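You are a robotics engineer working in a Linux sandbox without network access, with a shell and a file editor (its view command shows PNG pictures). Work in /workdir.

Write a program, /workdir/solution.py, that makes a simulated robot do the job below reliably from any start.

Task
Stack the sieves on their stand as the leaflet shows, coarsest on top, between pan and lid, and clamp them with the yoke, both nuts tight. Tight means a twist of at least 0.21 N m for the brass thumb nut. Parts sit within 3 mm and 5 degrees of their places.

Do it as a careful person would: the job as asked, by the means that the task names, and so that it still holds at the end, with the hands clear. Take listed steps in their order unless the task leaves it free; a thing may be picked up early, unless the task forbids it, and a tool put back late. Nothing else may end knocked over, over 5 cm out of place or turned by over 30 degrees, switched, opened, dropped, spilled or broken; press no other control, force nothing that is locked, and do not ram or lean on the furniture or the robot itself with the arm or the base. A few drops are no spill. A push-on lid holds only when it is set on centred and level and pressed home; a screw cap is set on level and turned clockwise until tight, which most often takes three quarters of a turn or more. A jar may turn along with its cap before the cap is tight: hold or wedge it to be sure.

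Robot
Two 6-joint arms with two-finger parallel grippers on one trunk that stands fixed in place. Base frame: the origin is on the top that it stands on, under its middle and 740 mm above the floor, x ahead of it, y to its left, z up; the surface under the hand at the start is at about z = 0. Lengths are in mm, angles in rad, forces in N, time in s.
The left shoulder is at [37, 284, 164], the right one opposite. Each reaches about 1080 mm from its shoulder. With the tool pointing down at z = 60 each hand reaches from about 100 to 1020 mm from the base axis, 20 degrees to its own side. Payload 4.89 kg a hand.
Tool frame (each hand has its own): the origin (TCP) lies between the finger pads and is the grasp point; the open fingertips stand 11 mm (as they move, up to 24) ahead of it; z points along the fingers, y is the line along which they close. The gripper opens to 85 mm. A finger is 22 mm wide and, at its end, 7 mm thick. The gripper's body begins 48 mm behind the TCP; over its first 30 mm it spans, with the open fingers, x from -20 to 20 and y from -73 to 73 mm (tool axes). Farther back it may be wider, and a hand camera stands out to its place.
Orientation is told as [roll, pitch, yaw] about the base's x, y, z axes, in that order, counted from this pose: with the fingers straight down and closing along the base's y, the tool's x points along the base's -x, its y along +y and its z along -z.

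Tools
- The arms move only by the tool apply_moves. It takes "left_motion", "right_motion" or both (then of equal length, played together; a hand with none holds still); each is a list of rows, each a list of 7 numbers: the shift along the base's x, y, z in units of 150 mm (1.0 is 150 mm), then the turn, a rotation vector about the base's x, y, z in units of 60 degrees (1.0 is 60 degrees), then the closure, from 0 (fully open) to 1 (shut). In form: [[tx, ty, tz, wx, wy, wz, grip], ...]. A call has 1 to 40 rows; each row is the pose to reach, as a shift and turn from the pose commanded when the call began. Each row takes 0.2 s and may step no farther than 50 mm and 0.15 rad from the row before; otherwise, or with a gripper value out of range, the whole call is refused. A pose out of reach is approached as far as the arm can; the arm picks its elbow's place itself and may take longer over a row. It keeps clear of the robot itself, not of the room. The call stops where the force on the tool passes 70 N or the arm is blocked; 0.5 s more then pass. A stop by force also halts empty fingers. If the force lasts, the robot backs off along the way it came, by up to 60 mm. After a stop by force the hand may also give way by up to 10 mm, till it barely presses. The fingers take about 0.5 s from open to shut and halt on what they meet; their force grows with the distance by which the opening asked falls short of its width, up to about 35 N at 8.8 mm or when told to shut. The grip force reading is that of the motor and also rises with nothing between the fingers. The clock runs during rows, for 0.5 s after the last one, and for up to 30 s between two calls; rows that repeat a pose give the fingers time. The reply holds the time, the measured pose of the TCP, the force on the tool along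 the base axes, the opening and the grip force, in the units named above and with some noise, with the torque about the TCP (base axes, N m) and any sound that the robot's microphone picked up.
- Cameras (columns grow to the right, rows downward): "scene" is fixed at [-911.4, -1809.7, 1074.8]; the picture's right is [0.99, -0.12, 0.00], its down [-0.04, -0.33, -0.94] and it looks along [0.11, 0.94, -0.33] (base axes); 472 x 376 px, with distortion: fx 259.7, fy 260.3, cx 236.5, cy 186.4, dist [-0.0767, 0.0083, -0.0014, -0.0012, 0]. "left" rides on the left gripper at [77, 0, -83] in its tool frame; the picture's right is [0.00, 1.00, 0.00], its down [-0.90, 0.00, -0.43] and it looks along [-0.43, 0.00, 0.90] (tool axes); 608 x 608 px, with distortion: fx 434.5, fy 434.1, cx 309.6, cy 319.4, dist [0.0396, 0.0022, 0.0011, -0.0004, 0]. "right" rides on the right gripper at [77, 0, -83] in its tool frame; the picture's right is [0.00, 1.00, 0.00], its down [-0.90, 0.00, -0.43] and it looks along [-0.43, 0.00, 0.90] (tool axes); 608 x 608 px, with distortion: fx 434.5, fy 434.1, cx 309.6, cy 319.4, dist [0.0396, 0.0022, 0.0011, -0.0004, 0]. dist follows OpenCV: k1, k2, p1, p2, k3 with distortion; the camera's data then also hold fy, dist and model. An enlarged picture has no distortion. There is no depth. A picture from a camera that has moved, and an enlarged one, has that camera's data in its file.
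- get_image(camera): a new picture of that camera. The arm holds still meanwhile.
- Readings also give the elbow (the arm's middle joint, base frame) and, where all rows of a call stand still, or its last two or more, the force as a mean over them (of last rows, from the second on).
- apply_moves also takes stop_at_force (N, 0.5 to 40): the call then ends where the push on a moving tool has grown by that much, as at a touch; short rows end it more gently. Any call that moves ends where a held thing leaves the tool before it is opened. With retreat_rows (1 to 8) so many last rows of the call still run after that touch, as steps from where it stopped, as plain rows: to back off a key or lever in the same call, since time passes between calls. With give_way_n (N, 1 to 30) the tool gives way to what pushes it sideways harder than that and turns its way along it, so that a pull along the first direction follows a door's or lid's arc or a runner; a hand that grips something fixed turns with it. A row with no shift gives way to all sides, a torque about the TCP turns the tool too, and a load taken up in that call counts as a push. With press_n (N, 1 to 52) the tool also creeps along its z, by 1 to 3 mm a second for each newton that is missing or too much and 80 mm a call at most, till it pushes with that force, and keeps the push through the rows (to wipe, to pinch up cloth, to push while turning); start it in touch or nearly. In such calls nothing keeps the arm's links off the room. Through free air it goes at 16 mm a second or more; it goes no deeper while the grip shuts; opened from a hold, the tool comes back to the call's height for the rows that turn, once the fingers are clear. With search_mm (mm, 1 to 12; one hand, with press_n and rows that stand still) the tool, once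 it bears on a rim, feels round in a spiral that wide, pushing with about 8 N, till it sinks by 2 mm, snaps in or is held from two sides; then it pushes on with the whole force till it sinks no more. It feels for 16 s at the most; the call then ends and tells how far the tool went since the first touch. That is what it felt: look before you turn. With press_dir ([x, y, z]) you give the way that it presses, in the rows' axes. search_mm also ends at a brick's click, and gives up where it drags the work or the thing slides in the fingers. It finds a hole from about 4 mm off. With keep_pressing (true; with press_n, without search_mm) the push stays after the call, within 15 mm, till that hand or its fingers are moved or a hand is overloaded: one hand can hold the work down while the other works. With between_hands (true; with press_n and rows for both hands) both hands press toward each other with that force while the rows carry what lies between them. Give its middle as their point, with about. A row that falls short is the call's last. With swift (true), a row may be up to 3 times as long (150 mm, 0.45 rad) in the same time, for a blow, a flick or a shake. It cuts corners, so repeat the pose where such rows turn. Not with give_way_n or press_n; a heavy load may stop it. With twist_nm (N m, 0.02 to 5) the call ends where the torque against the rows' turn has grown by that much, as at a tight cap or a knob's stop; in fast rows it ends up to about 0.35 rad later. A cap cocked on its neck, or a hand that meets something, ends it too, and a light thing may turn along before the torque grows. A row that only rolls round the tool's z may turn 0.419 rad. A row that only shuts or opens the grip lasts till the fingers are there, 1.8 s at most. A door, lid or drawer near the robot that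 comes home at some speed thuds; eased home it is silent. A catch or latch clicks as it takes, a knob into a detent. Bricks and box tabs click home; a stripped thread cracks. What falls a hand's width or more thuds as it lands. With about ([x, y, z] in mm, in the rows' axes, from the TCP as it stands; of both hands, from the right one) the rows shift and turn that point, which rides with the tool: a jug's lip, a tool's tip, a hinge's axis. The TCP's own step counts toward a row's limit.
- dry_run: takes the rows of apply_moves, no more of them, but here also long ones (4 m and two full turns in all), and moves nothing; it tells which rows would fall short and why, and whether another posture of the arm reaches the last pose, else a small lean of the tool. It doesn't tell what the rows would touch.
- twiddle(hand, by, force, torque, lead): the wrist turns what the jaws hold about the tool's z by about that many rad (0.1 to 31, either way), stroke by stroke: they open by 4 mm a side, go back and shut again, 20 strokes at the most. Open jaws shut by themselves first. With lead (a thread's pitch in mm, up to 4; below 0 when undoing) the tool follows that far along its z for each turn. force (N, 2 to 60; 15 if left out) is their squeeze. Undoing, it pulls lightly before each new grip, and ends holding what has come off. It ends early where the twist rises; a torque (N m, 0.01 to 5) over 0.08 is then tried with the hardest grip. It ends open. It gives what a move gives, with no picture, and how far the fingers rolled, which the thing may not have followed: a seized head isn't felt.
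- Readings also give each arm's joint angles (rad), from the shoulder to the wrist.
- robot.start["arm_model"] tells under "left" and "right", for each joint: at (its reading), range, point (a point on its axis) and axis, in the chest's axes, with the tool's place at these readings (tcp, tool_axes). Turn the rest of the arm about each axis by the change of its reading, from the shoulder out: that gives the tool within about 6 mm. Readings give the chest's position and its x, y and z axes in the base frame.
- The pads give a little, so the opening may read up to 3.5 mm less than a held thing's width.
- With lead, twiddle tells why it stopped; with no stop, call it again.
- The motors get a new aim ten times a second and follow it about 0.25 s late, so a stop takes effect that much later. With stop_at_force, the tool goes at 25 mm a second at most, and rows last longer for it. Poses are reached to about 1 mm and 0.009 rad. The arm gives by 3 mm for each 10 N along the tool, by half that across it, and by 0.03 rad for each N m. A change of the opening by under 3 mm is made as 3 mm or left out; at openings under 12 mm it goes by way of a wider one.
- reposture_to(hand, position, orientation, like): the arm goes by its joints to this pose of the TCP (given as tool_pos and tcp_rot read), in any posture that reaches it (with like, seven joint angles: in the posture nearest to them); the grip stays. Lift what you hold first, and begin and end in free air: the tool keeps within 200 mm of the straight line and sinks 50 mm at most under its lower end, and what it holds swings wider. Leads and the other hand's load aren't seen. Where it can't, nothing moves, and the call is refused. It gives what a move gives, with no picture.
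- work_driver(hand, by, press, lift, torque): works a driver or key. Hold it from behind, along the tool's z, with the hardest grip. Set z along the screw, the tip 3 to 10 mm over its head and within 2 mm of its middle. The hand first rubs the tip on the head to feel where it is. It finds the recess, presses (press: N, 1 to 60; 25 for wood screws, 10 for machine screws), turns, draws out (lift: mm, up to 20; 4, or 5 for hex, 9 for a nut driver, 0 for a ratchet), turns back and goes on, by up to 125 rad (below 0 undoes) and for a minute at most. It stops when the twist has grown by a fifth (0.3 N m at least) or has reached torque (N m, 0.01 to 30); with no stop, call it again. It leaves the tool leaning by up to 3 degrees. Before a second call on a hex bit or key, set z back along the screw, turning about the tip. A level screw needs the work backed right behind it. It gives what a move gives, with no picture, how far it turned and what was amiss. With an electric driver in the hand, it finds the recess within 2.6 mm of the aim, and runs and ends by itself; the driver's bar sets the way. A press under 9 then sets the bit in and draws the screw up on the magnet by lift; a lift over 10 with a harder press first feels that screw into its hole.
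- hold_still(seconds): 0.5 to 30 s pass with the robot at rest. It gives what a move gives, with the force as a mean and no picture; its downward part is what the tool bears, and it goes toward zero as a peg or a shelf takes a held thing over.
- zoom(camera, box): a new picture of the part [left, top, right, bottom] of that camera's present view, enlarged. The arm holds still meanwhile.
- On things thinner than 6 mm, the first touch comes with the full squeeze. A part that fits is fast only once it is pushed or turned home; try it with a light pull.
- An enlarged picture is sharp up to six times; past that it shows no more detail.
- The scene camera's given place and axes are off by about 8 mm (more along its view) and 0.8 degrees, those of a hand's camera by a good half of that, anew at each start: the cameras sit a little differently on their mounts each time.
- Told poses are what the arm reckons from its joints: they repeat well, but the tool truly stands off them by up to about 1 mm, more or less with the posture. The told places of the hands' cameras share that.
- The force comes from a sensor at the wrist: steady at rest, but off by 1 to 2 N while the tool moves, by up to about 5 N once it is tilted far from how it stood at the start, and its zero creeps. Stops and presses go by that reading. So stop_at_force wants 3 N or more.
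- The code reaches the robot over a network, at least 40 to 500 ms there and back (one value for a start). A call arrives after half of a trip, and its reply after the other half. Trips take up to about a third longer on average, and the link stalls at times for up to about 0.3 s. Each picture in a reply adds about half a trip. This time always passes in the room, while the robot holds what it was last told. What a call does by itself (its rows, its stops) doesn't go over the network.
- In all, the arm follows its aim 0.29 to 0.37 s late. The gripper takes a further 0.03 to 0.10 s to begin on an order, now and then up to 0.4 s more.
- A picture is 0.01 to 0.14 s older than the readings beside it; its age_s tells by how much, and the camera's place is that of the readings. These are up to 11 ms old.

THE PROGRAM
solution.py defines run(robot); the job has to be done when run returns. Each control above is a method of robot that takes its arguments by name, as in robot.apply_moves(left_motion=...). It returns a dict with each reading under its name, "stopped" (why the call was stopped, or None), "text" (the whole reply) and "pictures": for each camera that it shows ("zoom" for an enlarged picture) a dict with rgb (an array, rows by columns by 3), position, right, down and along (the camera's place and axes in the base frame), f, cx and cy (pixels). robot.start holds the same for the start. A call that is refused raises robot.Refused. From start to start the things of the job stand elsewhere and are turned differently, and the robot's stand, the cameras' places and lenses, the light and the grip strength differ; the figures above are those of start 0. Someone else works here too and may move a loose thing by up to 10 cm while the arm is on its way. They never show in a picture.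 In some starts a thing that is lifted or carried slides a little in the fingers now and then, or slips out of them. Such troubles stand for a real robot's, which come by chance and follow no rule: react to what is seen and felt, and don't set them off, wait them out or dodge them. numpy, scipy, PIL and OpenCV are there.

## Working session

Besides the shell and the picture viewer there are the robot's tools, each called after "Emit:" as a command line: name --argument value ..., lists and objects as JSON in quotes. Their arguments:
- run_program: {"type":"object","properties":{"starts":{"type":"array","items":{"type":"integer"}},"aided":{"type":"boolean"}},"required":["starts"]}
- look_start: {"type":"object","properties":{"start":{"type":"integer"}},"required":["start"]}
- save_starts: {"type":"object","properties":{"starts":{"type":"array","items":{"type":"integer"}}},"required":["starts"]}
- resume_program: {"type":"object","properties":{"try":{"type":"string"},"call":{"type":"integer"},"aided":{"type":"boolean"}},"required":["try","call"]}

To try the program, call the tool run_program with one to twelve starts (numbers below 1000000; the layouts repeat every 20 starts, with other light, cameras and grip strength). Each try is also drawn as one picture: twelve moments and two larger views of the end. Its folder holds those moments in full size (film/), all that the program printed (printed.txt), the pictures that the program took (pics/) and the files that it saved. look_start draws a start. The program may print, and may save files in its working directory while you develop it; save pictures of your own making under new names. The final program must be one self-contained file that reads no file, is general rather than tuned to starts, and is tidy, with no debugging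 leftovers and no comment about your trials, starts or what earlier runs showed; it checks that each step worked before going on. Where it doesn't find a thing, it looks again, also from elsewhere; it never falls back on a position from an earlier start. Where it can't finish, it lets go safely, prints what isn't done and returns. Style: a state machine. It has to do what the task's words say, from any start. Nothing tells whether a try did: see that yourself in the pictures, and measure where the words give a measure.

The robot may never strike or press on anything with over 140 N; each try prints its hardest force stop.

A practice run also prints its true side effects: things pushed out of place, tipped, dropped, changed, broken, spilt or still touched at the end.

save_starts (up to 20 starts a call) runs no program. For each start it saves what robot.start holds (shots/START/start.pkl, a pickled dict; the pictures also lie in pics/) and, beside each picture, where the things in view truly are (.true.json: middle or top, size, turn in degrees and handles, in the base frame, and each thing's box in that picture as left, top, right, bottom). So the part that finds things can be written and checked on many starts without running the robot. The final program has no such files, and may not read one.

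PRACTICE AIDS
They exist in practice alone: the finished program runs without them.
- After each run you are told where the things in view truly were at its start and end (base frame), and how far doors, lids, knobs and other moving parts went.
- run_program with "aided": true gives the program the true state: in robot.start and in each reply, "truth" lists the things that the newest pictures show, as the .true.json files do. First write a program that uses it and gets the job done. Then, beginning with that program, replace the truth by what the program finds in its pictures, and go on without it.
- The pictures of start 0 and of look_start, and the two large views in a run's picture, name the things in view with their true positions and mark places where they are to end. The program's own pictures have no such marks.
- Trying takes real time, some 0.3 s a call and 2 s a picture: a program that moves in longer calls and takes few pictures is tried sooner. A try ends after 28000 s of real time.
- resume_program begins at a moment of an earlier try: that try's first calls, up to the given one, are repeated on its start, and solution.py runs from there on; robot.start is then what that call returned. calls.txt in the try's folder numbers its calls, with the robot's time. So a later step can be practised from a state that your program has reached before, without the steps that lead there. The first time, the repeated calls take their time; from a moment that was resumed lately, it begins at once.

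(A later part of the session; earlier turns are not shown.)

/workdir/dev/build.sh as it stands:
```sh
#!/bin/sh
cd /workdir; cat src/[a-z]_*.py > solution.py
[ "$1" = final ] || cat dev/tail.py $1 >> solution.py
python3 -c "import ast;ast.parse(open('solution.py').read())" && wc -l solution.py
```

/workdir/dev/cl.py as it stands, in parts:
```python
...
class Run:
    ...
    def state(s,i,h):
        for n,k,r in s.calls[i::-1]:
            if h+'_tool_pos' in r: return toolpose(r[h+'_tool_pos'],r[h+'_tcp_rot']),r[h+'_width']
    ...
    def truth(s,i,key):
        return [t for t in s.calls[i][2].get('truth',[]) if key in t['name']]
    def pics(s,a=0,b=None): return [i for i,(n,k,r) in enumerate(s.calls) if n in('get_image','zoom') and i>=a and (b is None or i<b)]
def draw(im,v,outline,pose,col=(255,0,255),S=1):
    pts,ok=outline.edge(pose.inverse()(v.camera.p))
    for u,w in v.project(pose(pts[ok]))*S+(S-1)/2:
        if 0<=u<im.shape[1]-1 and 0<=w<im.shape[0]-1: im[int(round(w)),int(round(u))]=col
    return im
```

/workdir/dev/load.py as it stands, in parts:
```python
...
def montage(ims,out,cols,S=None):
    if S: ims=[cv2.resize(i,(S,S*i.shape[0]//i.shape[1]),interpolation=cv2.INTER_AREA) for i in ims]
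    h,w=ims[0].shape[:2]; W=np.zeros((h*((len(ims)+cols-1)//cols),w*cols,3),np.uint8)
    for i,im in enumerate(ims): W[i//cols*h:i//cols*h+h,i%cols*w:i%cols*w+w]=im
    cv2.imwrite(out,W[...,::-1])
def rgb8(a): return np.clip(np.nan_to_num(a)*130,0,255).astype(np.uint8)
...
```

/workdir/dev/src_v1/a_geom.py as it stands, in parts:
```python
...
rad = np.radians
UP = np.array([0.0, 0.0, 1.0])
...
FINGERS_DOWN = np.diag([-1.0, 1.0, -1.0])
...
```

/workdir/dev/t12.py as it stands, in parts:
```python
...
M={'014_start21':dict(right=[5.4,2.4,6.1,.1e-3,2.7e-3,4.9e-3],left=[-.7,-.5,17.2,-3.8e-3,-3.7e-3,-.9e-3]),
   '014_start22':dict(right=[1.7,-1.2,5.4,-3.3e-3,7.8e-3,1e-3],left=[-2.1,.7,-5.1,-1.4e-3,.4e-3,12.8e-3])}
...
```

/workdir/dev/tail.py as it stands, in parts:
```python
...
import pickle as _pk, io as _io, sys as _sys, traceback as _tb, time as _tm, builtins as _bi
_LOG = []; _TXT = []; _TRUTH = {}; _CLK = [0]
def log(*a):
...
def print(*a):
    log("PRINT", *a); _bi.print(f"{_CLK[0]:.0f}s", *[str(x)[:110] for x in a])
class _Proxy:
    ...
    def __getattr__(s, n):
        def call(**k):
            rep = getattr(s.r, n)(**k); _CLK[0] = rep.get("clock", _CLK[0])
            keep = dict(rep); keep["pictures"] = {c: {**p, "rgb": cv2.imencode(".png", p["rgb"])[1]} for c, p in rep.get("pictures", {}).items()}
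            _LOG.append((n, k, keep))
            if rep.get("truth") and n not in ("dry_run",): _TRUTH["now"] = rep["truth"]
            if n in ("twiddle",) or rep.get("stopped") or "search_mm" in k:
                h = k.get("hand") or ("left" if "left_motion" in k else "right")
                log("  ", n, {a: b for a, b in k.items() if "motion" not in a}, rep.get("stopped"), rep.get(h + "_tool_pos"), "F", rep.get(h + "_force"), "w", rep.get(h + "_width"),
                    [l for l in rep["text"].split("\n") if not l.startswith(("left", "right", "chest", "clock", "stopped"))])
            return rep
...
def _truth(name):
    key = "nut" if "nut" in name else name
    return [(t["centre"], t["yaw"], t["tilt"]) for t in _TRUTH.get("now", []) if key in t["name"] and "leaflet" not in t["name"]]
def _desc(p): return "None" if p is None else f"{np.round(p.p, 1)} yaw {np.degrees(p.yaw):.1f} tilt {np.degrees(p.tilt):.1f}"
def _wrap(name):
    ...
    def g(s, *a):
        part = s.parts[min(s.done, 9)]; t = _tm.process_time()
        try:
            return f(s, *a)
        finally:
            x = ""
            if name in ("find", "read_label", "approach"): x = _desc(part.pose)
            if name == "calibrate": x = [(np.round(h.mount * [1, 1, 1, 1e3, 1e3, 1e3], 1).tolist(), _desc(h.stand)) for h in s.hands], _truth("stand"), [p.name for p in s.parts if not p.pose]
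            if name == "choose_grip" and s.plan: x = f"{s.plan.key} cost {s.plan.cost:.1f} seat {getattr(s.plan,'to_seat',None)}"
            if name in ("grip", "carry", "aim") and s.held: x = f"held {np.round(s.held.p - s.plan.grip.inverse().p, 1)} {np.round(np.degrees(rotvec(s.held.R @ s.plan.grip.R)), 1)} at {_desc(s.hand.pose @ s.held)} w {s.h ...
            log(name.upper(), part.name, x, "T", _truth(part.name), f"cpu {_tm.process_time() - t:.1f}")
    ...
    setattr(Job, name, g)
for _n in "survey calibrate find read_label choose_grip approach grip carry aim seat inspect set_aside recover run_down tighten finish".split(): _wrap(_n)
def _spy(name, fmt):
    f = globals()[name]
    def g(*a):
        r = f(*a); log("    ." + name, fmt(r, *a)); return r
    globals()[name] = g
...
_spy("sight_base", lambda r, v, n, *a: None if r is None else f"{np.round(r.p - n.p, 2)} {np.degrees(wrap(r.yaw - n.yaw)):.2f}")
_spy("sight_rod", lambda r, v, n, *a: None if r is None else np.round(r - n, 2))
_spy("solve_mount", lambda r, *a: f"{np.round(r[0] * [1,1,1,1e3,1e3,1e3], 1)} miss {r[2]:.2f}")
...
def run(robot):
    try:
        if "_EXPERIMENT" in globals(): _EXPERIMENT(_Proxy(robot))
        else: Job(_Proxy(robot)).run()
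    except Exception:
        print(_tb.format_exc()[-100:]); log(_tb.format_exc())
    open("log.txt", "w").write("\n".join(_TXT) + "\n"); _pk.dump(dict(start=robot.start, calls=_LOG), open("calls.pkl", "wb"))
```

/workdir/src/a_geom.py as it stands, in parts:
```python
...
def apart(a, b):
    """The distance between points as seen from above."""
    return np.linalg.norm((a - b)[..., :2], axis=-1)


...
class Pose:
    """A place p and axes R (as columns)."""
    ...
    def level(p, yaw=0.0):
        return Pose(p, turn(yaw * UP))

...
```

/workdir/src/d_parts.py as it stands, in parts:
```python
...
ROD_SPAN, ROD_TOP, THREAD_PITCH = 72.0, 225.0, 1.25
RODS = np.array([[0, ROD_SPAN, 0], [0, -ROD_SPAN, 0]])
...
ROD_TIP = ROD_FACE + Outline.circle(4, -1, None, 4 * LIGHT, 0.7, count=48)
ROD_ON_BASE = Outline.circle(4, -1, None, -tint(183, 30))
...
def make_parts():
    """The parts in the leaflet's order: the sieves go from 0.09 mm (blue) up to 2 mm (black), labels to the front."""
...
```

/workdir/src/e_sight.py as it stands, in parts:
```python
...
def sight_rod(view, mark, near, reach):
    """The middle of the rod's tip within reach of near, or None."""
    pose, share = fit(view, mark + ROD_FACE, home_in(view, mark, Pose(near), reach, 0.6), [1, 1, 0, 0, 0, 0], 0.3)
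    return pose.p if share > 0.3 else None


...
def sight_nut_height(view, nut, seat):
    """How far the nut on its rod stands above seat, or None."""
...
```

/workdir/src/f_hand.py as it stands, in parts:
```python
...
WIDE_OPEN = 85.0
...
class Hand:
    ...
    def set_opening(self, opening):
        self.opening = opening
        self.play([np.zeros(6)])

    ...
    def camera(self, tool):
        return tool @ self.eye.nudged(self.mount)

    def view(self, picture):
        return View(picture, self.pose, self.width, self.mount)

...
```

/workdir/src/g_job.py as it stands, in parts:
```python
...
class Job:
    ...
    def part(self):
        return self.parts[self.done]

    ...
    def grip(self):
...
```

```bash
cd /workdir && cat src/g_job.py; cat dev/load.py dev/cl.py dev/t12.py
```

```text
# ---------------------------------------------------------------- the job

HOVER = 38.0            # height of the last look over the grip
TIGHT = 0.30            # N m asked of each nut, with a margin over the 0.21 that counts as tight
LEAFLET_FOOT = 215.0    # the leaflet leans back from about this far behind the stand
TRIES_PER_PART = 10
MOST_SETBACKS = 50
SEAT_TRIALS = [(0, 0), (1.5, 0), (-1.5, 0), (0, 1.5), (0, -1.5), (2, 2), (-2, 2), (-2, -2), (2, -2)]


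class GiveUp(Exception):
    """The job can't be finished."""


class Job:
    """A state machine: each state is a method that does one step, checks it, and returns the next state."""

    def __init__(self, robot):
        self.robot = robot
        self.hands = [Hand(robot, "right"), Hand(robot, "left")]
        self.hand = self.hands[0]       # the hand at work
        self.parts = make_parts()
        self.done = 0                   # how many parts are in their places
        self.tight = False
        self.spots = []                 # flat places where parts have stood
        self.plan = None
        self.source = None              # where the part was taken from
        self.held = None                # the part's pose in the tool's frame, as last seen
        self.gripped = None             # the same when it was gripped
        self.drift = np.zeros(3)        # how far the top of the stack is off the stand's axis
        self.trim = np.zeros(3)         # correction of the aim for the present part

    def run(self):
        state, setbacks = self.survey, 0
        while state:
            try:
                state = state()
            except (Setback, self.robot.Refused) as trouble:
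                print(f"{state.__name__}: {trouble}")
                setbacks += 1
                if state == self.finish:
                    break
                state = self.recover if setbacks < MOST_SETBACKS else self.finish
            except GiveUp as trouble:
                print(trouble)
                state = self.finish
        missing = [part.name for part in self.waiting] + ["tightening the nuts"] * (not self.tight)
        print("Not done: " + ", ".join(missing) if missing else "The stack is built and clamped.")

    # ---- what is known

    @property
    def part(self):
        return self.parts[self.done]

    @property
    def placed(self):
        return self.parts[:self.done]

    @property
    def waiting(self):
        return self.parts[self.done:]

    @property
    def neighbours(self):
        """The waiting parts other than the present one whose places are known."""
        return [part for part in self.waiting[1:] if part.pose]

    def use(self, hand):
        for other in self.hands:
            if other is not hand:
                other.park()
        self.hand = hand
        return hand

    def hands_for(self, point):
        """Both hands, the one on point's side of the stand first."""
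        return self.hands if point[1] < self.hand.stand.p[1] + 60 else self.hands[::-1]

    def stack_top(self):
        """The height of the highest flat face on the stand."""
        return max([BASE_TOP] + [part.seat.p[2] + part.top for part in self.placed if not part.on_thread])

    def obstacles(self, hand):
        """Points on everything but the present part that the hand could run into."""
        rods = [ring_points(4, z, 4) + rod for rod in RODS for z in np.arange(ROD_TOP, BASE_TOP, -8)]
        base = grid([0, 0, BASE_TOP], BASE_SIZE / 2 + 1, 10)
        built = [part.seat(part.hull()) for part in self.placed]
        return np.vstack([hand.stand(np.vstack(rods + [base] + built))]
                         + [part.pose(part.hull()) for part in self.neighbours])

    def leaflet(self):
        """Points that fence off the leaflet."""
        wall = [[LEAFLET_FOOT + 0.2 * z, y, z] for y in range(-400, 401, 20) for z in range(0, 281, 20)]
        return self.hand.stand.p + wall

    def hide_stack(self, view):
        for part in self.placed:
            view.hide((self.hand.stand @ part.seat)(part.hull()))

    def spot(self, view, part, centre, reach):
        """The part within reach of centre and at about its height, made sure of in an enlarged picture; or None."""
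        places = grid(centre, reach, part.grain)
        places = places[places[:, 0] < self.hand.stand.p[0] + LEAFLET_FOOT + 10]
        for rough in sorted(likely_poses(view, part, places), key=lambda pose: apart(pose.p, centre))[:4]:
            pose = sight_part(self.hand.close_up(part, rough.p), part, rough.p, 16)
            if pose:
                return pose
        return None

    # ---- getting to know the place

    def survey(self):
        """Looks for the stand, with either hand and from several places."""
        for hand in self.hands:
            hand.move(raised(hand.pose, 420))
        for x, y in ((290, 240), (330, 20), (260, -100), (420, 100), (420, -100)):
            for hand in self.hands[::-1]:
                self.use(hand).travel(upright([x, y * hand.side, 420], 0))
                stand = sight_stand(hand.look())
                if stand:
                    for each in self.hands:
                        each.stand, each.mount, each.calibrated = stand, np.zeros(6), False
                    return self.calibrate
        raise GiveUp("The stand is nowhere to be seen.")

    def calibrate(self):
        """Finds how a camera sits on its hand: it looks straight down both rods, turned differently each time."""
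        hand = self.use(next(hand for hand in self.hands[::-1] if not hand.calibrated))
        near, far = sorted(RODS + ROD_TOP * UP, key=lambda tip: -hand.side * hand.stand(tip)[1])
        sightings = []
        for tip, yaw, height in ((near, 0, 290), (near, -90, 265), (far, 0, 290), (far, 90, 265)):
            hand.travel(hand.camera_over(hand.stand(tip), hand.stand.yaw + np.pi + rad(yaw) * hand.side, height))
            view = hand.look()
            ring, share = fit(view, RING, home_in(view, RING, hand.stand, 30, 3), [5, 5, 10, 0, 0, 0], 2)
            if share < 0.5:
                raise Setback("the stand's ring isn't where it was")
            sightings.append((view.told, view.camera.inverse()(ring(RING_TOP * UP)), RING_TOP * UP, 0.7))
            hand.mount, hand.stand, miss = solve_mount(sightings, hand.stand)
            view = hand.zoom(hand.stand(tip), 20)
            seen = sight_rod(view, ROD_ON_BASE, hand.stand(tip), 16)
            if seen is not None:
                sightings.append((view.told, view.camera.inverse()(seen), tip, 0.0))
                hand.mount, hand.stand, miss = solve_mount(sightings, hand.stand)
        if len(sightings) < 7 or miss > 1.5:
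            raise Setback(f"the {hand.name} camera's views of the stand disagree")
        hand.calibrated = True
        return self.take_stock

    def take_stock(self):
        """Notes the parts that lie on this hand's side."""
        hand = self.hand
        hand.travel(upright(hand.stand.p + [-15, 240 * hand.side, 400], 0))
        view = hand.look()
        for part in self.waiting:
            part.pose = part.pose or self.spot(view, part, hand.stand.p + [40, 300 * hand.side, part.rest], (200, 260))
            if part.pose and isinstance(part, Nut):
                view.hide(part.pose(part.hull()))
        self.spots = [part.pose.p for part in self.parts if part.pose and isinstance(part, Dish)]
        return self.next_part if all(hand.calibrated for hand in self.hands) else self.calibrate

    # ---- one part after the other

    def next_part(self):
        if not self.waiting:
            return self.tighten
        self.part.tries += 1
        if self.part.tries > TRIES_PER_PART:
            raise GiveUp(f"The {self.part.name} won't go into its place.")
        return self.run_down if self.part.on_thread else self.find

    def find(self):
        """Looks for the part where it was last seen, then all over the table."""
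        part, stand = self.part, self.hand.stand.p
        last = [part.pose.p] if part.pose else []
        sweep = [stand + [x, y, 0] for x in (20, 160, -110) for y in (0, 170, -170, 340, -340, 500, -500)]
        for place in last + sorted(sweep, key=lambda p: apart(p, (last + [stand])[0])):
            pose = self.look_for(part, place)
            if pose and apart(pose.p, place) > 45:
                pose = self.look_for(part, pose.p) or pose
            if pose:
                part.pose = pose
                return self.recheck
        raise GiveUp(f"The {part.name} is nowhere to be seen.")

    def look_for(self, part, place):
        """Looks down at place for the part, on the table, on other parts and on the stand."""
        hand = self.use(self.hands_for(place)[0])
        if not hand.face(place, np.pi, 140 if part.labelled else 80):
            return None
        view = hand.look()
        for nut in self.placed:
            if nut.on_thread:
                view.hide(nut.pose(nut.hull()))
        below = place * [1, 1, 0]
        for centre, reach in ((below + max(place[2], part.rest) * UP, 40), (below + part.rest * UP, 220),
                              (below + 25 * UP, 220), (hand.stand.p + (self.stack_top() - 4) * UP, 100)):
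            pose = self.spot(view, part, centre, reach)
            if pose:
                view.hide(pose(part.hull()))
                self.note_neighbours(view, pose)
                return pose
        return None

    def note_neighbours(self, view, pose):
        """Follows the parts near pose, in case they were moved."""
        for part in self.neighbours:
            if apart(part.pose.p, pose.p) < 250 and view.within(part.pose.p):
                seen, share = fit_sideways(view, part, part.pose)
                if share < 0.6 * part.agreement or apart(seen.p, part.pose.p) > 4:
                    mistaken = isinstance(part, Nut) and apart(part.pose.p, pose.p) < 20
                    part.pose = self.spot(view, part, part.pose.p, 110) or (None if mistaken else part.pose)

    def recheck(self):
        """After a setback, makes sure that the top of the stack still sits right."""
        clear = apart(self.part.pose.p, self.hand.stand.p) > 125
        if self.part.tries > 1 and clear and self.placed and not self.placed[-1].on_thread:
            flaw = self.flaw(self.placed[-1], 1.0)
            if flaw:
                self.done -= 1
                raise Setback(flaw)
        return self.read_label if self.part.labelled else self.choose_grip

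    def read_label(self):
        """Goes round the sieve till its label shows."""
        part = self.part
        hand = self.use(self.hands_for(part.pose.p)[0])
        for side in rad([180, 90, -90, 0, 135, -135]):
            if hand.face(part.pose.p, side, 140):
                view = hand.close_up(part, part.pose.p)
                pose = sight_part(view, part, part.pose.p, 12)
                if pose is None and side == np.pi:
                    raise Setback(f"the {part.name} has gone from where it stood")
                turned = pose and sight_label(view, pose)
                if turned:
                    part.pose = turned
                    return self.choose_grip
        print(f"The label of the {part.name} doesn't show.")
        return self.choose_grip

    def choose_grip(self):
        """Picks a way to the part's seat; if there is none, one to a spot where it can be taken better."""
        part = self.part
        hands = self.hands_for(part.pose.p)
        spots = [part.pose.p] * bool(part.labelled and part.pose.p[2] < part.rest + 3)
        spots += sorted(self.spots, key=lambda p: apart(p, part.pose.p))
        spares = [Pose.level(spot, self.hand.stand.yaw + part.seat.yaw) for spot in spots if self.is_free(spot)]
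        for hand, spare in [(hand, None) for hand in hands] + [(hands[0], spare) for spare in spares[:3]]:
            for plan in sorted(plans(hand, part, spare, self.obstacles(hand), self.leaflet()), key=lambda p: p.cost)[:15]:
                pick = part.pose @ plan.pick @ plan.grip
                place = (spare or hand.stand @ part.seat) @ plan.place @ plan.grip
                over_pick, over_place = raised(pick, SAFE_HEIGHT), raised(place, SAFE_HEIGHT)
                if hand.can_reach(over_pick, pick.shifted(-2 * UP), over_pick, over_place, place):
                    self.plan = plan
                    part.grips_tried.append(pick)
                    return self.approach
        raise Setback(f"no grip on the {part.name} is in reach")

    def is_free(self, spot):
        room = min(self.part.radius, RIM) + 8
        return all(apart(part.pose(part.hull()), spot).min() > room for part in self.neighbours)

    def approach(self):
        """Hovers over the grip and looks once more."""
        part, plan = self.part, self.plan
        hand = self.use(plan.hand)
        hand.opening = part.opening
        hand.travel((part.pose @ plan.pick @ plan.grip).shifted(HOVER * UP))
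        view = hand.look()
        pose, share = measure(view, part, home_in(view, part.outline, part.pose, 8, 2))
        if share < 0.8 * part.agreement or apart(pose.p, part.pose.p) > 7:
            raise Setback(f"the {part.name} isn't where it was")
        part.pose = pose
        self.source = pose @ plan.pick
        return self.grip

    def grip(self):
        part, hand = self.part, self.hand
        goal = self.source @ self.plan.grip
        hand.settle(goal.shifted((HOVER - 8) * UP), 0.7)
        hand.lower(goal.p[2], 8, step=5)
        if hand.pose.p[2] > goal.p[2] + 3.5:
            raise Setback(f"the fingers didn't get down to the {part.name}")
        hand.set_opening(0)
        if not self.holds():
            raise Setback(f"the fingers closed to {hand.width} mm, not on the {part.name}")
        pose, share = fit_sideways(hand.look(), part, self.source)
        if share < 0.5 * part.agreement:
            raise Setback(f"the {part.name} doesn't show between the fingers")
        self.gripped = self.held = hand.pose.inverse() @ pose
        return self.set_aside if self.plan.spare else self.carry

    def holds(self):
        return self.hand.opening == 0 and abs(self.hand.width - self.part.width) < 2.5

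    def check_hold(self, view):
        """Measures how the part has slid since it was gripped; too much is a setback."""
        seen = self.holds() and sight_held(view, self.part, self.hand.pose, self.gripped)
        if not seen:
            raise Setback(f"the {self.part.name} has slipped from its grip")
        self.held = seen
        if angle_between(seen, self.gripped) > rad(12) or np.linalg.norm(seen.p - self.gripped.p) > 9:
            raise Setback(f"the {self.part.name} has slid too far in the fingers")

    def landing(self, above=0.0):
        """The tool's pose with the part set into its place, or that far above it."""
        seat = self.hand.stand @ self.part.seat @ self.plan.place
        return seat.shifted(self.trim + (self.part.thread + above) * UP) @ self.held.inverse()

    def carry(self):
        """Brings the part over the stand and makes sure that the stand is still there."""
        part, hand = self.part, self.hand
        self.trim = np.zeros(3) if part.on_rods else self.drift / 2
        hand.move(hand.pose.shifted(30 * UP), 10)
        front, side = hand.stand.R.T[:2]
        for shift, reach in ((70 * front * isinstance(part, Yoke), 0), (90 * front, 120), (-70 * front + 60 * side, 120)):
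            hand.travel(raised(self.landing(), SAFE_HEIGHT).shifted(shift), 30)
            view = hand.look()
            self.check_hold(view)
            view.hide((hand.pose @ self.held)(part.hull()))
            if not reach:
                self.hide_stack(view)
            stand = sight_base(view, hand.stand, reach)
            if stand and apart(stand.p, hand.stand.p) < 2.5 and angle_between(stand, hand.stand) < rad(1):
                return self.aim
            if stand and reach:
                change = stand @ hand.stand.inverse()
                for each in self.hands:
                    each.stand = change @ each.stand
                break
        raise Setback("the stand isn't where it was")

    def aim(self):
        """Brings the part to just over its seat; for the yoke and the nuts the rod is sighted on the way."""
        part, hand = self.part, self.hand
        if part.on_rods:
            above = self.landing(part.entry + 12)
            eye = hand.camera(above).p
            tip = min(hand.stand(RODS + ROD_TOP * UP), key=lambda tip: apart(tip, eye if isinstance(part, Yoke) else above.p))
            hand.move(above.shifted(30 * hand.stand.R[:, 0] if isinstance(part, Yoke) else (tip - eye) * [1, 1, 0]), 20)
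            seen = sight_rod(hand.zoom(tip, 14), ROD_TIP, tip, 3)
            if seen is not None:
                self.trim = seen - tip
        hand.move(self.landing(part.entry + 10), 20)
        self.check_hold(hand.look())
        return self.seat

    def seat(self):
        """Lowers the part till it bears; if it has caught on an edge, tries a little to each side."""
        part, hand = self.part, self.hand
        bottom = self.landing().p[2]
        for x, y in SEAT_TRIALS[:1] if part.on_rods else SEAT_TRIALS:
            hand.settle(self.landing(part.entry + 2).shifted([x, y, 0]), 0.35 if part.on_rods else 0.5)
            if not hand.lower(bottom - 7, 6 if part.on_rods else 4, step=2):
                raise Setback(f"nothing bears the {part.name}")
            if part.on_rods and hand.pose.p[2] > bottom + 3.3:
                hand.feel_in()
            if not self.holds():
                raise Setback(f"the {part.name} has slipped from its grip")
            if hand.pose.p[2] < bottom + 3.3:
                self.let_go()
                return self.run_down if isinstance(part, Nut) else self.inspect
        raise Setback(f"the {part.name} doesn't go home")

    def let_go(self):
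        self.part.pose = self.hand.pose @ self.held @ self.plan.pick.inverse()
        self.held = None
        self.hand.set_opening(self.part.opening)
        if not self.part.on_rods:
            self.hand.rise()

    def inspect(self):
        """Looks whether the part sits right; if not, it is taken up again."""
        flaw = self.flaw(self.part, 0.75 if self.part.tries < 4 else 1.0)
        if flaw:
            raise Setback(flaw)
        self.done += 1
        return self.next_part

    def flaw(self, part, leeway):
        """What is wrong with the way the part sits, given this share of 3 mm and 5 degrees; None if nothing is."""
        hand = self.hand
        due = hand.stand @ part.seat
        hand.rise()
        for side in (0, 0.5, -0.5):
            if hand.face(due.p, hand.stand.yaw + side, 130 if part.labelled else 60):
                view = hand.close_up(part, due.p)
                pose = sight_part(view, part, due.p, 12)
                if pose:
                    break
        else:
            return f"the {part.name} doesn't show in its place"
        turned = part.labelled and sight_label(view, pose)
        if part.labelled and not turned and leeway < 1:
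            return f"the label of the {part.name} doesn't face the front"
        angle = max(pose.tilt, angle_between(turned, due) if turned else 0)
        self.drift = (pose.p - due.p) * [1, 1, 0]
        if apart(pose.p, due.p) > 3 * leeway or abs(pose.p[2] - due.p[2]) > 3 or angle > rad(5) * leeway:
            return f"the {part.name} sits {np.linalg.norm(pose.p - due.p):.1f} mm and {np.degrees(angle):.0f} degrees off"
        return None

    def set_aside(self):
        """Sets the part down on a flat spot, to be taken anew."""
        self.hand.move(self.hand.pose.shifted(45 * UP), 10)
        self.put_down(self.plan.spare @ self.plan.place)
        return self.next_part

    def put_down(self, pose):
        hand = self.hand
        goal = pose @ self.held.inverse()
        if apart(goal.p, hand.pose.p) > 5 or angle_between(goal, hand.pose) > 0.1:
            hand.travel(goal.shifted(45 * UP), 30)
        elif hand.pose.p[2] > goal.p[2] + 45:
            hand.move(goal.shifted(45 * UP), 30)
        hand.lower(goal.p[2] - 10, 5)
        self.let_go()

    def empty_hand(self):
        if self.held and self.holds():
            self.put_down(self.source)
        self.held = None
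        if self.hand.opening == 0:
            self.hand.set_opening(max(self.part.opening, self.hand.width + 12))
        self.hand.rise()

    def recover(self):
        """Puts back whatever is in the hand and starts on the part afresh."""
        self.empty_hand()
        return self.next_part if all(hand.calibrated for hand in self.hands) else self.survey

    # ---- the nuts

    def over_nut(self, nut):
        """Puts the open fingers round a nut on its rod; returns how high it is over its seat, or None if not seen."""
        hand = self.hand
        goal = Pose(nut.pose.p) @ next(nut.grips())[0]
        goal = upright(goal.p - 2.5 * UP, hand.bearing(goal)[0])
        hand.opening = nut.opening
        if apart(hand.pose.p, goal.p) > 15 or hand.pose.p[2] > goal.p[2] + 30:
            hand.travel(goal.shifted(25 * UP))
        hand.settle(goal, 0.5)
        return sight_nut_height(hand.look(), nut, np.r_[nut.pose.p[:2], nut.seat.p[2]])

    def run_down(self):
        """Runs the nut down to just above the yoke, so that neither nut tips it."""
        nut, hand = self.part, self.hand
        height = self.over_nut(nut)
        if not nut.on_thread:
            if height is None or height > nut.thread + 4:
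                raise Setback(f"the {nut.name} doesn't show on its thread")
            nut.on_thread, height = True, nut.thread
        left = 2 * np.pi * ((height or 0) - 0.7) / THREAD_PITCH
        while left > 0.5:
            rolled, snug = hand.screw(min(left, 16), 0.08)
            left = 0 if snug else left - max(rolled, 1)
        nut.pose.p[2] = nut.seat.p[2]
        height = self.over_nut(nut)
        if height is not None and height > 3:
            nut.pose.p[2] += height
            raise Setback(f"the {nut.name} is still {height:.1f} mm up its rod")
        self.done += 1
        return self.next_part

    def tighten(self):
        """Takes the nuts in turn, first snug, then tight; the last round shows that both hold the torque."""
        first, second = self.parts[-2:]
        for nut, torque in ((second, 0.1), (first, 0.2), (second, TIGHT), (first, TIGHT), (second, TIGHT)):
            height = self.over_nut(nut)
            if height is not None and height > 4:
                raise GiveUp(f"The {nut.name} doesn't come down on the yoke.")
            if not any(self.hand.screw(12, min(torque, most))[1] for most in (TIGHT, TIGHT, 0.24)):
                raise GiveUp(f"The {nut.name} doesn't get tight.")
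        self.tight = True
        return self.finish

    def finish(self):
        """Lets go of everything and takes the hands away."""
        self.empty_hand()
        for hand in self.hands:
            hand.park()
        return None


def run(robot):
    Job(robot).run()
import glob,pickle,sys
exec(''.join(open(f).read() for f in sorted(glob.glob('/workdir/src/[a-z]_*.py'))))
def toolpose(pos,rot): return Pose(pos,Rotation.from_euler('xyz',rot).as_matrix()@FINGERS_DOWN)
def data(run):
    d=pickle.load(open(f'/workdir/runs/{run}/data.pkl','rb')); return d if isinstance(d,dict) else dict(data=d,T={})
def view(q,mount=np.zeros(6),w=None): return View(q['pic'],toolpose(q['pos'],q['rot']),w if w is not None else (q.get('w') or 85),mount)
def montage(ims,out,cols,S=None):
    if S: ims=[cv2.resize(i,(S,S*i.shape[0]//i.shape[1]),interpolation=cv2.INTER_AREA) for i in ims]
    h,w=ims[0].shape[:2]; W=np.zeros((h*((len(ims)+cols-1)//cols),w*cols,3),np.uint8)
    for i,im in enumerate(ims): W[i//cols*h:i//cols*h+h,i%cols*w:i%cols*w+w]=im
    cv2.imwrite(out,W[...,::-1])
def rgb8(a): return np.clip(np.nan_to_num(a)*130,0,255).astype(np.uint8)
DBG=0
STARTS=[3,5,6,7,8,9,11,13,15,19]
exec(open('/workdir/dev/load.py').read())
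import re
class Run:
    def __init__(s,name):
        s.name=name
        d=pickle.load(open(f'/workdir/runs/{name}/calls.pkl','rb')); s.start=d['start']; s.calls=d['calls']; s.notes=d.get('notes',[])
        s.log=open(f'/workdir/runs/{name}/log.txt').read().split('\n')
    def pic(s,i):
        n,k,r=s.calls[i]; c,p=next(iter(r['pictures'].items())); return k['camera'],{**p,'rgb':cv2.imdecode(p['rgb'],1)}
    def state(s,i,h):
        for n,k,r in s.calls[i::-1]:
            if h+'_tool_pos' in r: return toolpose(r[h+'_tool_pos'],r[h+'_tcp_rot']),r[h+'_width']
    def view(s,i,mount=np.zeros(6)):
        h,p=s.pic(i); t,w=s.state(i,h); return View(p,t,w,np.array(mount,float))
    def truth(s,i,key):
        return [t for t in s.calls[i][2].get('truth',[]) if key in t['name']]
    def pics(s,a=0,b=None): return [i for i,(n,k,r) in enumerate(s.calls) if n in('get_image','zoom') and i>=a and (b is None or i<b)]
def draw(im,v,outline,pose,col=(255,0,255),S=1):
    pts,ok=outline.edge(pose.inverse()(v.camera.p))
    for u,w in v.project(pose(pts[ok]))*S+(S-1)/2:
        if 0<=u<im.shape[1]-1 and 0<=w<im.shape[0]-1: im[int(round(w)),int(round(u))]=col
    return im
exec(open('/workdir/dev/cl.py').read())
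M={'014_start21':dict(right=[5.4,2.4,6.1,.1e-3,2.7e-3,4.9e-3],left=[-.7,-.5,17.2,-3.8e-3,-3.7e-3,-.9e-3]),
   '014_start22':dict(right=[1.7,-1.2,5.4,-3.3e-3,7.8e-3,1e-3],left=[-2.1,.7,-5.1,-1.4e-3,.4e-3,12.8e-3])}
if __name__=='__main__':
  ims=[]
  for r,i,c in (('014_start21',509,(310,-365,4)),('014_start21',513,(310,-365,4)),('014_start22',349,(325.4,-308,4)),('014_start22',353,(325.4,-308,4)),('014_start22',357,(325.4,-308,4))):
    R=Run(r); v=R.view(i,M[r]['right'])
    hole=Outline.circle(-4.2,16,None,np.array([0,14.,-7]),count=48)
    p=home_in(v,hole,Pose(c),5,1); p,sh=fit(v,hole,p,[3,3,0,0,0,0],1.5)
    rs=np.arange(2,16,0.05); out=[]
    eye=p.inverse()(v.camera.p); a0=np.arctan2(eye[1],eye[0])
    for k in range(8):
        an=a0+k*np.pi/4+np.linspace(-.25,.25,21)
        pts=p(np.array([[r_*heading(a)+16*UP for a in an] for r_ in rs]))
        col=np.nanmean(v.colours(pts),1); g=col[:,1]-0.5*col[:,2]; d=np.gradient(g)
        m=rs<7; out.append((round(rs[m][np.nanargmax(d[m])],2), round(rs[~m][np.nanargmin(np.nan_to_num(d[~m]))],2)))
    print(r,i,np.round(p.p,2),round(v.pixel_size(p.p),3),out)
    g=np.stack(np.meshgrid(np.linspace(-20,20,400),np.linspace(-20,20,400),[16.]),-1)[:,:,0]
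    ims.append(rgb8(v.colours(p(g))*0.8))
  montage(ims,'/workdir/pics/m.png',5,380)
```

```bash
cd /workdir && python3 - <<'E'
s=open('dev/tail.py').read()
s=s.replace('_LOG = []; _TXT = []; _TRUTH = {}; _CLK = [0]','_LOG = []; _TXT = []; _TRUTH = {}; _CLK = [0]; _NOTES = []; _NOW = {}\n_pp = lambda p: p and (p.p.copy(), p.R.copy())')
s=s.replace('''            _LOG.append((n, k, keep))
''','''            _LOG.append((n, k, keep))
            j = _NOW.get("job")
            _NOTES.append(j and dict(state=_NOW["state"], done=j.done, hand=j.hand.name, mount=j.hand.mount.copy(), stand=_pp(j.hand.stand), held=_pp(j.held), gripped=_pp(j.gripped), pose=_pp(j.parts[min(j.done, 9)].pose)))
''')
s=s.replace('''part = s.parts[min(s.done, 9)]; t = _tm.process_time()''','''part = s.parts[min(s.done, 9)]; t = _tm.process_time(); _NOW.update(job=s, state=name)''')
s=s.replace('''for h in s.hands], _truth("stand"), [p.name for p in s.parts if not p.pose]''','''for h in s.hands], _truth("stand")
            if name == "take_stock": x = [(p.name, p.pose and np.round(p.pose.p).tolist()) for p in s.parts]
            if name == "inspect": x = f"drift {np.round(s.drift, 2)}"''')
s=s.replace('''x = f"{s.plan.key} cost {s.plan.cost:.1f} seat {getattr(s.plan,'to_seat',None)}"''','''x = f"{s.plan.hand.name} cost {s.plan.cost:.1f} pick {np.degrees(s.plan.pick.yaw):.0f} lean {np.degrees(Pose(R=s.plan.grip.R @ FINGERS_DOWN).tilt):.0f} spare {_desc(s.plan.spare)}"''')
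s=s.replace('np.round(s.offset,2)','np.round(s.trim,2)')
s=s.replace('"survey calibrate find read_label','"survey calibrate take_stock find recheck read_label')
s=s.replace('''_spy("sight_rod", lambda r, v, n, *a:''','''_spy("sight_nut_height", lambda r, *a: r)
_spy("sight_part", lambda r, v, p, n, *a: f"{p.name} near {np.round(n)} {_desc(r)}")
_spy("sight_rod", lambda r, v, m, n, *a:''')
s=s.replace('dict(start=robot.start, calls=_LOG)','dict(start=robot.start, calls=_LOG, notes=_NOTES)')
open('dev/tail.py','w').write(s)
s=open('src/g_job.py').read()
s=s.replace("self.hand.set_opening(max(self.part.opening, self.hand.width + 12))","self.hand.set_opening(min(self.hand.width + 16, WIDE_OPEN))")
open('src/g_job.py','w').write(s)
E
dev/build.sh; grep -n "sight_rod\|solve_mount\|CALIB" runs/014_start21/log.txt | head -40; grep -n "twiddle\|RUN_DOWN\|TIGHTEN" runs/014_start22/log.txt | cut -c1-220
```

```text
1432 solution.py
3:  12.5 #9     .sight_rod [-2.26  4.28  0.  ]
4:  12.5 #9     .solve_mount [-0.1 -6.5 14.1 -2.4 -3.8 -2.7] miss 0.27
5:  16.9 #12     .sight_rod [7.33 7.25 0.  ]
6:  16.9 #12     .solve_mount [-0.4 -0.3 17.2 -4.  -4.2 -1.8] miss 0.19
7:  21.6 #15     .sight_rod [-0.1   0.39  0.  ]
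8:  21.6 #15     .solve_mount [-0.6 -0.4 17.2 -4.1 -4.4 -1.1] miss 0.36
9:  26.0 #18     .sight_rod [-0.13  0.08  0.  ]
10:  26.0 #18     .solve_mount [-0.6 -0.4 17.2 -4.  -4.1 -1.1] miss 0.39
11:  42.5 #25     .sight_rod [-16.01  10.14   0.  ]
12:  42.5 #25     .solve_mount [-0.6 -3.3  7.9 13.  59.9 20.8] miss 1.41
13:  46.7 #28     .sight_rod [-15.39   5.83   0.  ]
14:  46.7 #28     .solve_mount [ -6.4 -23.9  -2.3 -84.2  49.   -2.2] miss 2.75
15:  52.2 #31     .sight_rod [ 11.06 -14.9    0.  ]
16:  52.2 #31     .solve_mount [  3.1 -25.9  -6.6 -88.6   8.5   1.4] miss 6.53
17:  56.8 #34     .sight_rod [  7.35 -15.96   0.  ]
18:  56.8 #34     .solve_mount [  -1.3  -30.8   -6.1 -104.2   24.8  -12.3] miss 6.54
19:  56.8 #34 CALIBRATE pan ([([-1.3, -30.8, -6.1, -104.2, 24.8, -12.3], '[319.1 -56.8   0. ] yaw 157.0 tilt 0.0'), ([-0.6, -0.4, 17.2, -4.0, -4.1, -1.1], '[318.6 -55.8   0. ] yaw -176.9 tilt 0.0')], [([318.0, -55.0, 112.0], -87.0, 0)], ['pan', 'green sieve', 'lid', 'yoke', 'first nut', 'second nut']) T [([320.0, -260.0, 22.0], -86.0, 0)] cpu 8.3
25:  72.8 #43     .sight_rod [-10.08  -7.54   0.  ]
26:  72.8 #43     .solve_mount [ 0.2 -5.8 14.  -5.5 -1.7 -2.8] miss 0.25
27:  77.2 #46     .sight_rod [6.95 5.36 0.  ]
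28:  77.2 #46     .solve_mount [-0.9 -0.4 17.  -3.9 -2.8 -2.1] miss 0.27
29:  81.7 #49     .sight_rod [-0.21 -0.17  0.  ]
30:  81.7 #49     .solve_mount [-0.8 -0.5 17.1 -4.1 -3.6 -1.1] miss 0.20
31:  86.4 #52     .sight_rod [-0.13 -0.28  0.  ]
32:  86.4 #52     .solve_mount [-0.9 -0.4 17.2 -3.9 -3.4 -1.4] miss 0.17
33: 103.5 #59     .sight_rod [-9.23  8.61  0.  ]
34: 103.5 #59     .solve_mount [ -0.6  -4.    8.3 -19.1  44.7  30.7] miss 1.24
35: 108.2 #62     .sight_rod [ -7.96 -14.95   0.  ]
36: 108.2 #62     .solve_mount [-10.9  -0.2   8.4  -7.7  43.8  24.3] miss 1.55
37: 112.3 #65     .sight_rod [10.02 -8.49  0.  ]
38: 112.3 #65     .solve_mount [ -4.3  -2.7   4.8 -17.8  24.8   7.8] miss 6.80
39: 116.7 #68     .sight_rod [-4.67  3.54  0.  ]
40: 116.7 #68     .solve_mount [ -2.5  -1.6   5.3 -12.7  26.5   4.5] miss 7.08
41: 116.7 #68 CALIBRATE pan ([([-2.5, -1.6, 5.3, -12.7, 26.5, 4.5], '[319.4 -53.5   0. ] yaw -172.1 tilt 0.0'), ([-0.9, -0.4, 17.2, -3.9, -3.4, -1.4], '[318.5 -55.7   0. ] yaw -176.7 tilt 0.0')], [([318.0, -55.0, 112.0], -87.0, 0)], ['pan', 'green sieve', 'lid', 'yoke', 'first nut', 'second nut']) T [([320.0, -260.0, 22.0], -86.0, 0)] cpu 8.9
46: 131.2 #77     .sight_rod [ 0.03 -8.04  0.  ]
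47: 131.2 #77     .solve_mount [ 0.3 -6.2 13.9 -2.6 -1.3 -1.6] miss 0.24
48: 135.7 #80     .sight_rod [7.67 5.7  0.  ]
49: 135.7 #80     .solve_mount [-1.  -0.6 17.  -4.2 -2.6 -1. ] miss 0.21
50: 140.0 #83     .sight_rod [-0.44 -0.34  0.  ]
51: 140.0 #83     .solve_mount [-0.7 -0.5 17.2 -4.  -3.9 -0.5] miss 0.19
219: 600.9 #497    twiddle {'hand': 'right', 'by': 16.0, 'force': 20, 'torque': 0.08, 'lead': 1.25} None [304.9, -62.1, 241.6] F [-0.4, -0.6, 0.4] w 40.9 ['fingers rolled: 16.005', 'strokes: 7']
220: 663.7 #498    twiddle {'hand': 'right', 'by': 16.0, 'force': 20, 'torque': 0.08, 'lead': 1.25} None [304.7, -62.3, 239.5] F [0.3, -0.2, 0.3] w 40.9 ['fingers rolled: 16.005', 'strokes: 7']
221: 671.6 #499    twiddle {'hand': 'right', 'by': 1.1652184219082145, 'force': 20, 'torque': 0.08, 'lead': 1.25} None [304.8, -62.1, 239.2] F [0.7, -0.1, 0.7] w 40.9 ['fingers rolled: 1.169', 'strokes: 2']
222: 671.6 #499 RUN_DOWN first nut  T [([305.0, -62.0, 217.0], -80.0, 0)] cpu 0.1
236: 770.9 #532    twiddle {'hand': 'right', 'by': 16.0, 'force': 20, 'torque': 0.08, 'lead': 1.25} None [305.1, 81.9, 240.4] F [0.2, -0.3, -0.3] w 42.0 ['fingers rolled: 16.005', 'strokes: 7']
237: 835.3 #533    twiddle {'hand': 'right', 'by': 16.0, 'force': 20, 'torque': 0.08, 'lead': 1.25} None [305.1, 82.0, 236.6] F [0.6, 0.0, -0.3] w 40.9 ['fingers rolled: 16.005', 'strokes: 7']
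238: 842.9 #534    twiddle {'hand': 'right', 'by': 1.1652184219082145, 'force': 20, 'torque': 0.08, 'lead': 1.25} None [305.0, 81.9, 236.5] F [0.9, 0.3, 0.2] w 40.9 ['fingers rolled: 1.169', 'strokes: 2']
239: 842.9 #534 RUN_DOWN second nut  T [([305.0, 82.0, 217.0], -36.0, 0)] cpu 0.1
240: 878.1 #541    twiddle {'hand': 'right', 'by': 12.0, 'force': 20, 'torque': 0.1, 'lead': 1.25} the twist at the wrist rose to the torque asked for [305.4, 81.7, 236.1] F [0.3, 0.3, 0.6] w 42.0 ['fingers rolled: 5.114
241: 912.8 #546    twiddle {'hand': 'right', 'by': 12.0, 'force': 20, 'torque': 0.35, 'lead': 1.25} the twist at the wrist rose to the torque asked for [304.7, -62.1, 236.0] F [0.6, 0.0, 0.6] w 40.9 ['fingers rolled: 4.5
242: 935.4 #551    twiddle {'hand': 'right', 'by': 12.0, 'force': 20, 'torque': 0.35, 'lead': 1.25} the twist at the wrist rose to the torque asked for [305.1, 81.7, 237.1] F [0.4, 0.3, 0.6] w 42.0 ['fingers rolled: 1.1'
243: 952.2 #556    twiddle {'hand': 'right', 'by': 12.0, 'force': 20, 'torque': 0.35, 'lead': 1.25} the twist at the wrist rose to the torque asked for [304.7, -62.7, 236.6] F [0.4, 0.6, 0.2] w 41.2 ['fingers rolled: 0.0
244: 952.2 #556 TIGHTEN second nut  T [([305.0, 82.0, 216.0], -25.0, 0)] cpu 0.1
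```

```bash
cd /workdir && export OMP_NUM_THREADS=1 && cat > dev/t17.py <<'E'
exec(open('/workdir/dev/t12.py').read().split("if __name__")[0])
ims=[]
R=Run('014_start21'); st=Pose.level([318.5,-55.5,0],rad(-176.9))
for h,ids in (('left',(8,11,14,17)),('right',(24,27,30,33,58,61,64,67))):
  for i in ids:
    for m in (np.zeros(6),np.array(M['014_start21'][h])):
        v=R.view(i,m); tips=st(RODS+ROD_TOP*UP); tip=min(tips,key=lambda t:apart(t,v.camera.p))
        r=sight_rod(v,ROD_ON_BASE,tip,16)
        print(h,i,None if r is None else np.round(r-tip,2),end=' | ')
    print()
    im=rgb8(v.image)
    if r is not None: draw(im,v,ROD_TIP,Pose(r))
    ims.append(im)
montage(ims,'/workdir/pics/m.png',6,300)
R=Run('014_start22'); nut=make_parts()[-1]
print(R.pics(470))
for i in R.pics(480):
    v=R.view(i,M['014_start22']['right'])
    T=R.truth(i,'nut')
    for c in ([305,-62,208],[305,82,208]):
        if apart(R.state(i,'right')[0].p,np.array(c))<10: print(i,c,R.calls[i][0],sight_nut_height(v,nut,np.array(c,float)),[t['centre'] for t in T],np.round(R.state(i,'right')[0].p))
E
python3 dev/t17.py
```

```text
left 8 [-7.54  1.66  0.  ] | left 8 [-0.3  -0.23  0.  ] | 
left 11 [2.19 8.79 0.  ] | left 11 [-0.03 -0.27  0.  ] | 
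left 14 [-7.09  1.01  0.  ] | left 14 [-0.01 -0.15  0.  ] | 
left 17 [-0.07 -7.61  0.  ] | left 17 [ 0.09 -0.37  0.  ] | 
right 24 [-4.81 -4.91  0.  ] | right 24 [-0.11  1.61  0.  ] | 
right 27 [ 3.17 -1.39  0.  ] | right 27 [-3.49  3.95  0.  ] | 
right 30 [11.04 -8.27  0.  ] | right 30 [16.04 -4.16  0.  ] | 
right 33 [14.21  2.02  0.  ] | right 33 [14.59 -5.81  0.  ] | 
right 58 [2.51 7.36 0.  ] | right 58 [ 8.05 13.4   0.  ] | 
right 61 [ 7.12 -0.67  0.  ] | right 61 [-0.03  3.69  0.  ] | 
right 64 [-3.6  -5.75  0.  ] | right 64 [-0.49  1.75  0.  ] | 
right 67 [-7.74  5.89  0.  ] | right 67 [-0.83  1.7   0.  ] | 
[472, 476, 480, 482, 483, 485, 502, 503, 507, 511, 515, 517, 518, 520]
480 [305, -62, 208] get_image None [[304.0, -62.0, 271.0]] [303. -62. 294.]
485 [305, -62, 208] get_image None [[306.0, -60.0, 242.0]] [305. -61. 265.]
515 [305, 82, 208] get_image None [[306.0, 82.0, 270.0]] [308.  82. 295.]
520 [305, 82, 208] get_image None [[306.0, 81.0, 243.0]] [308.  81. 268.]
```

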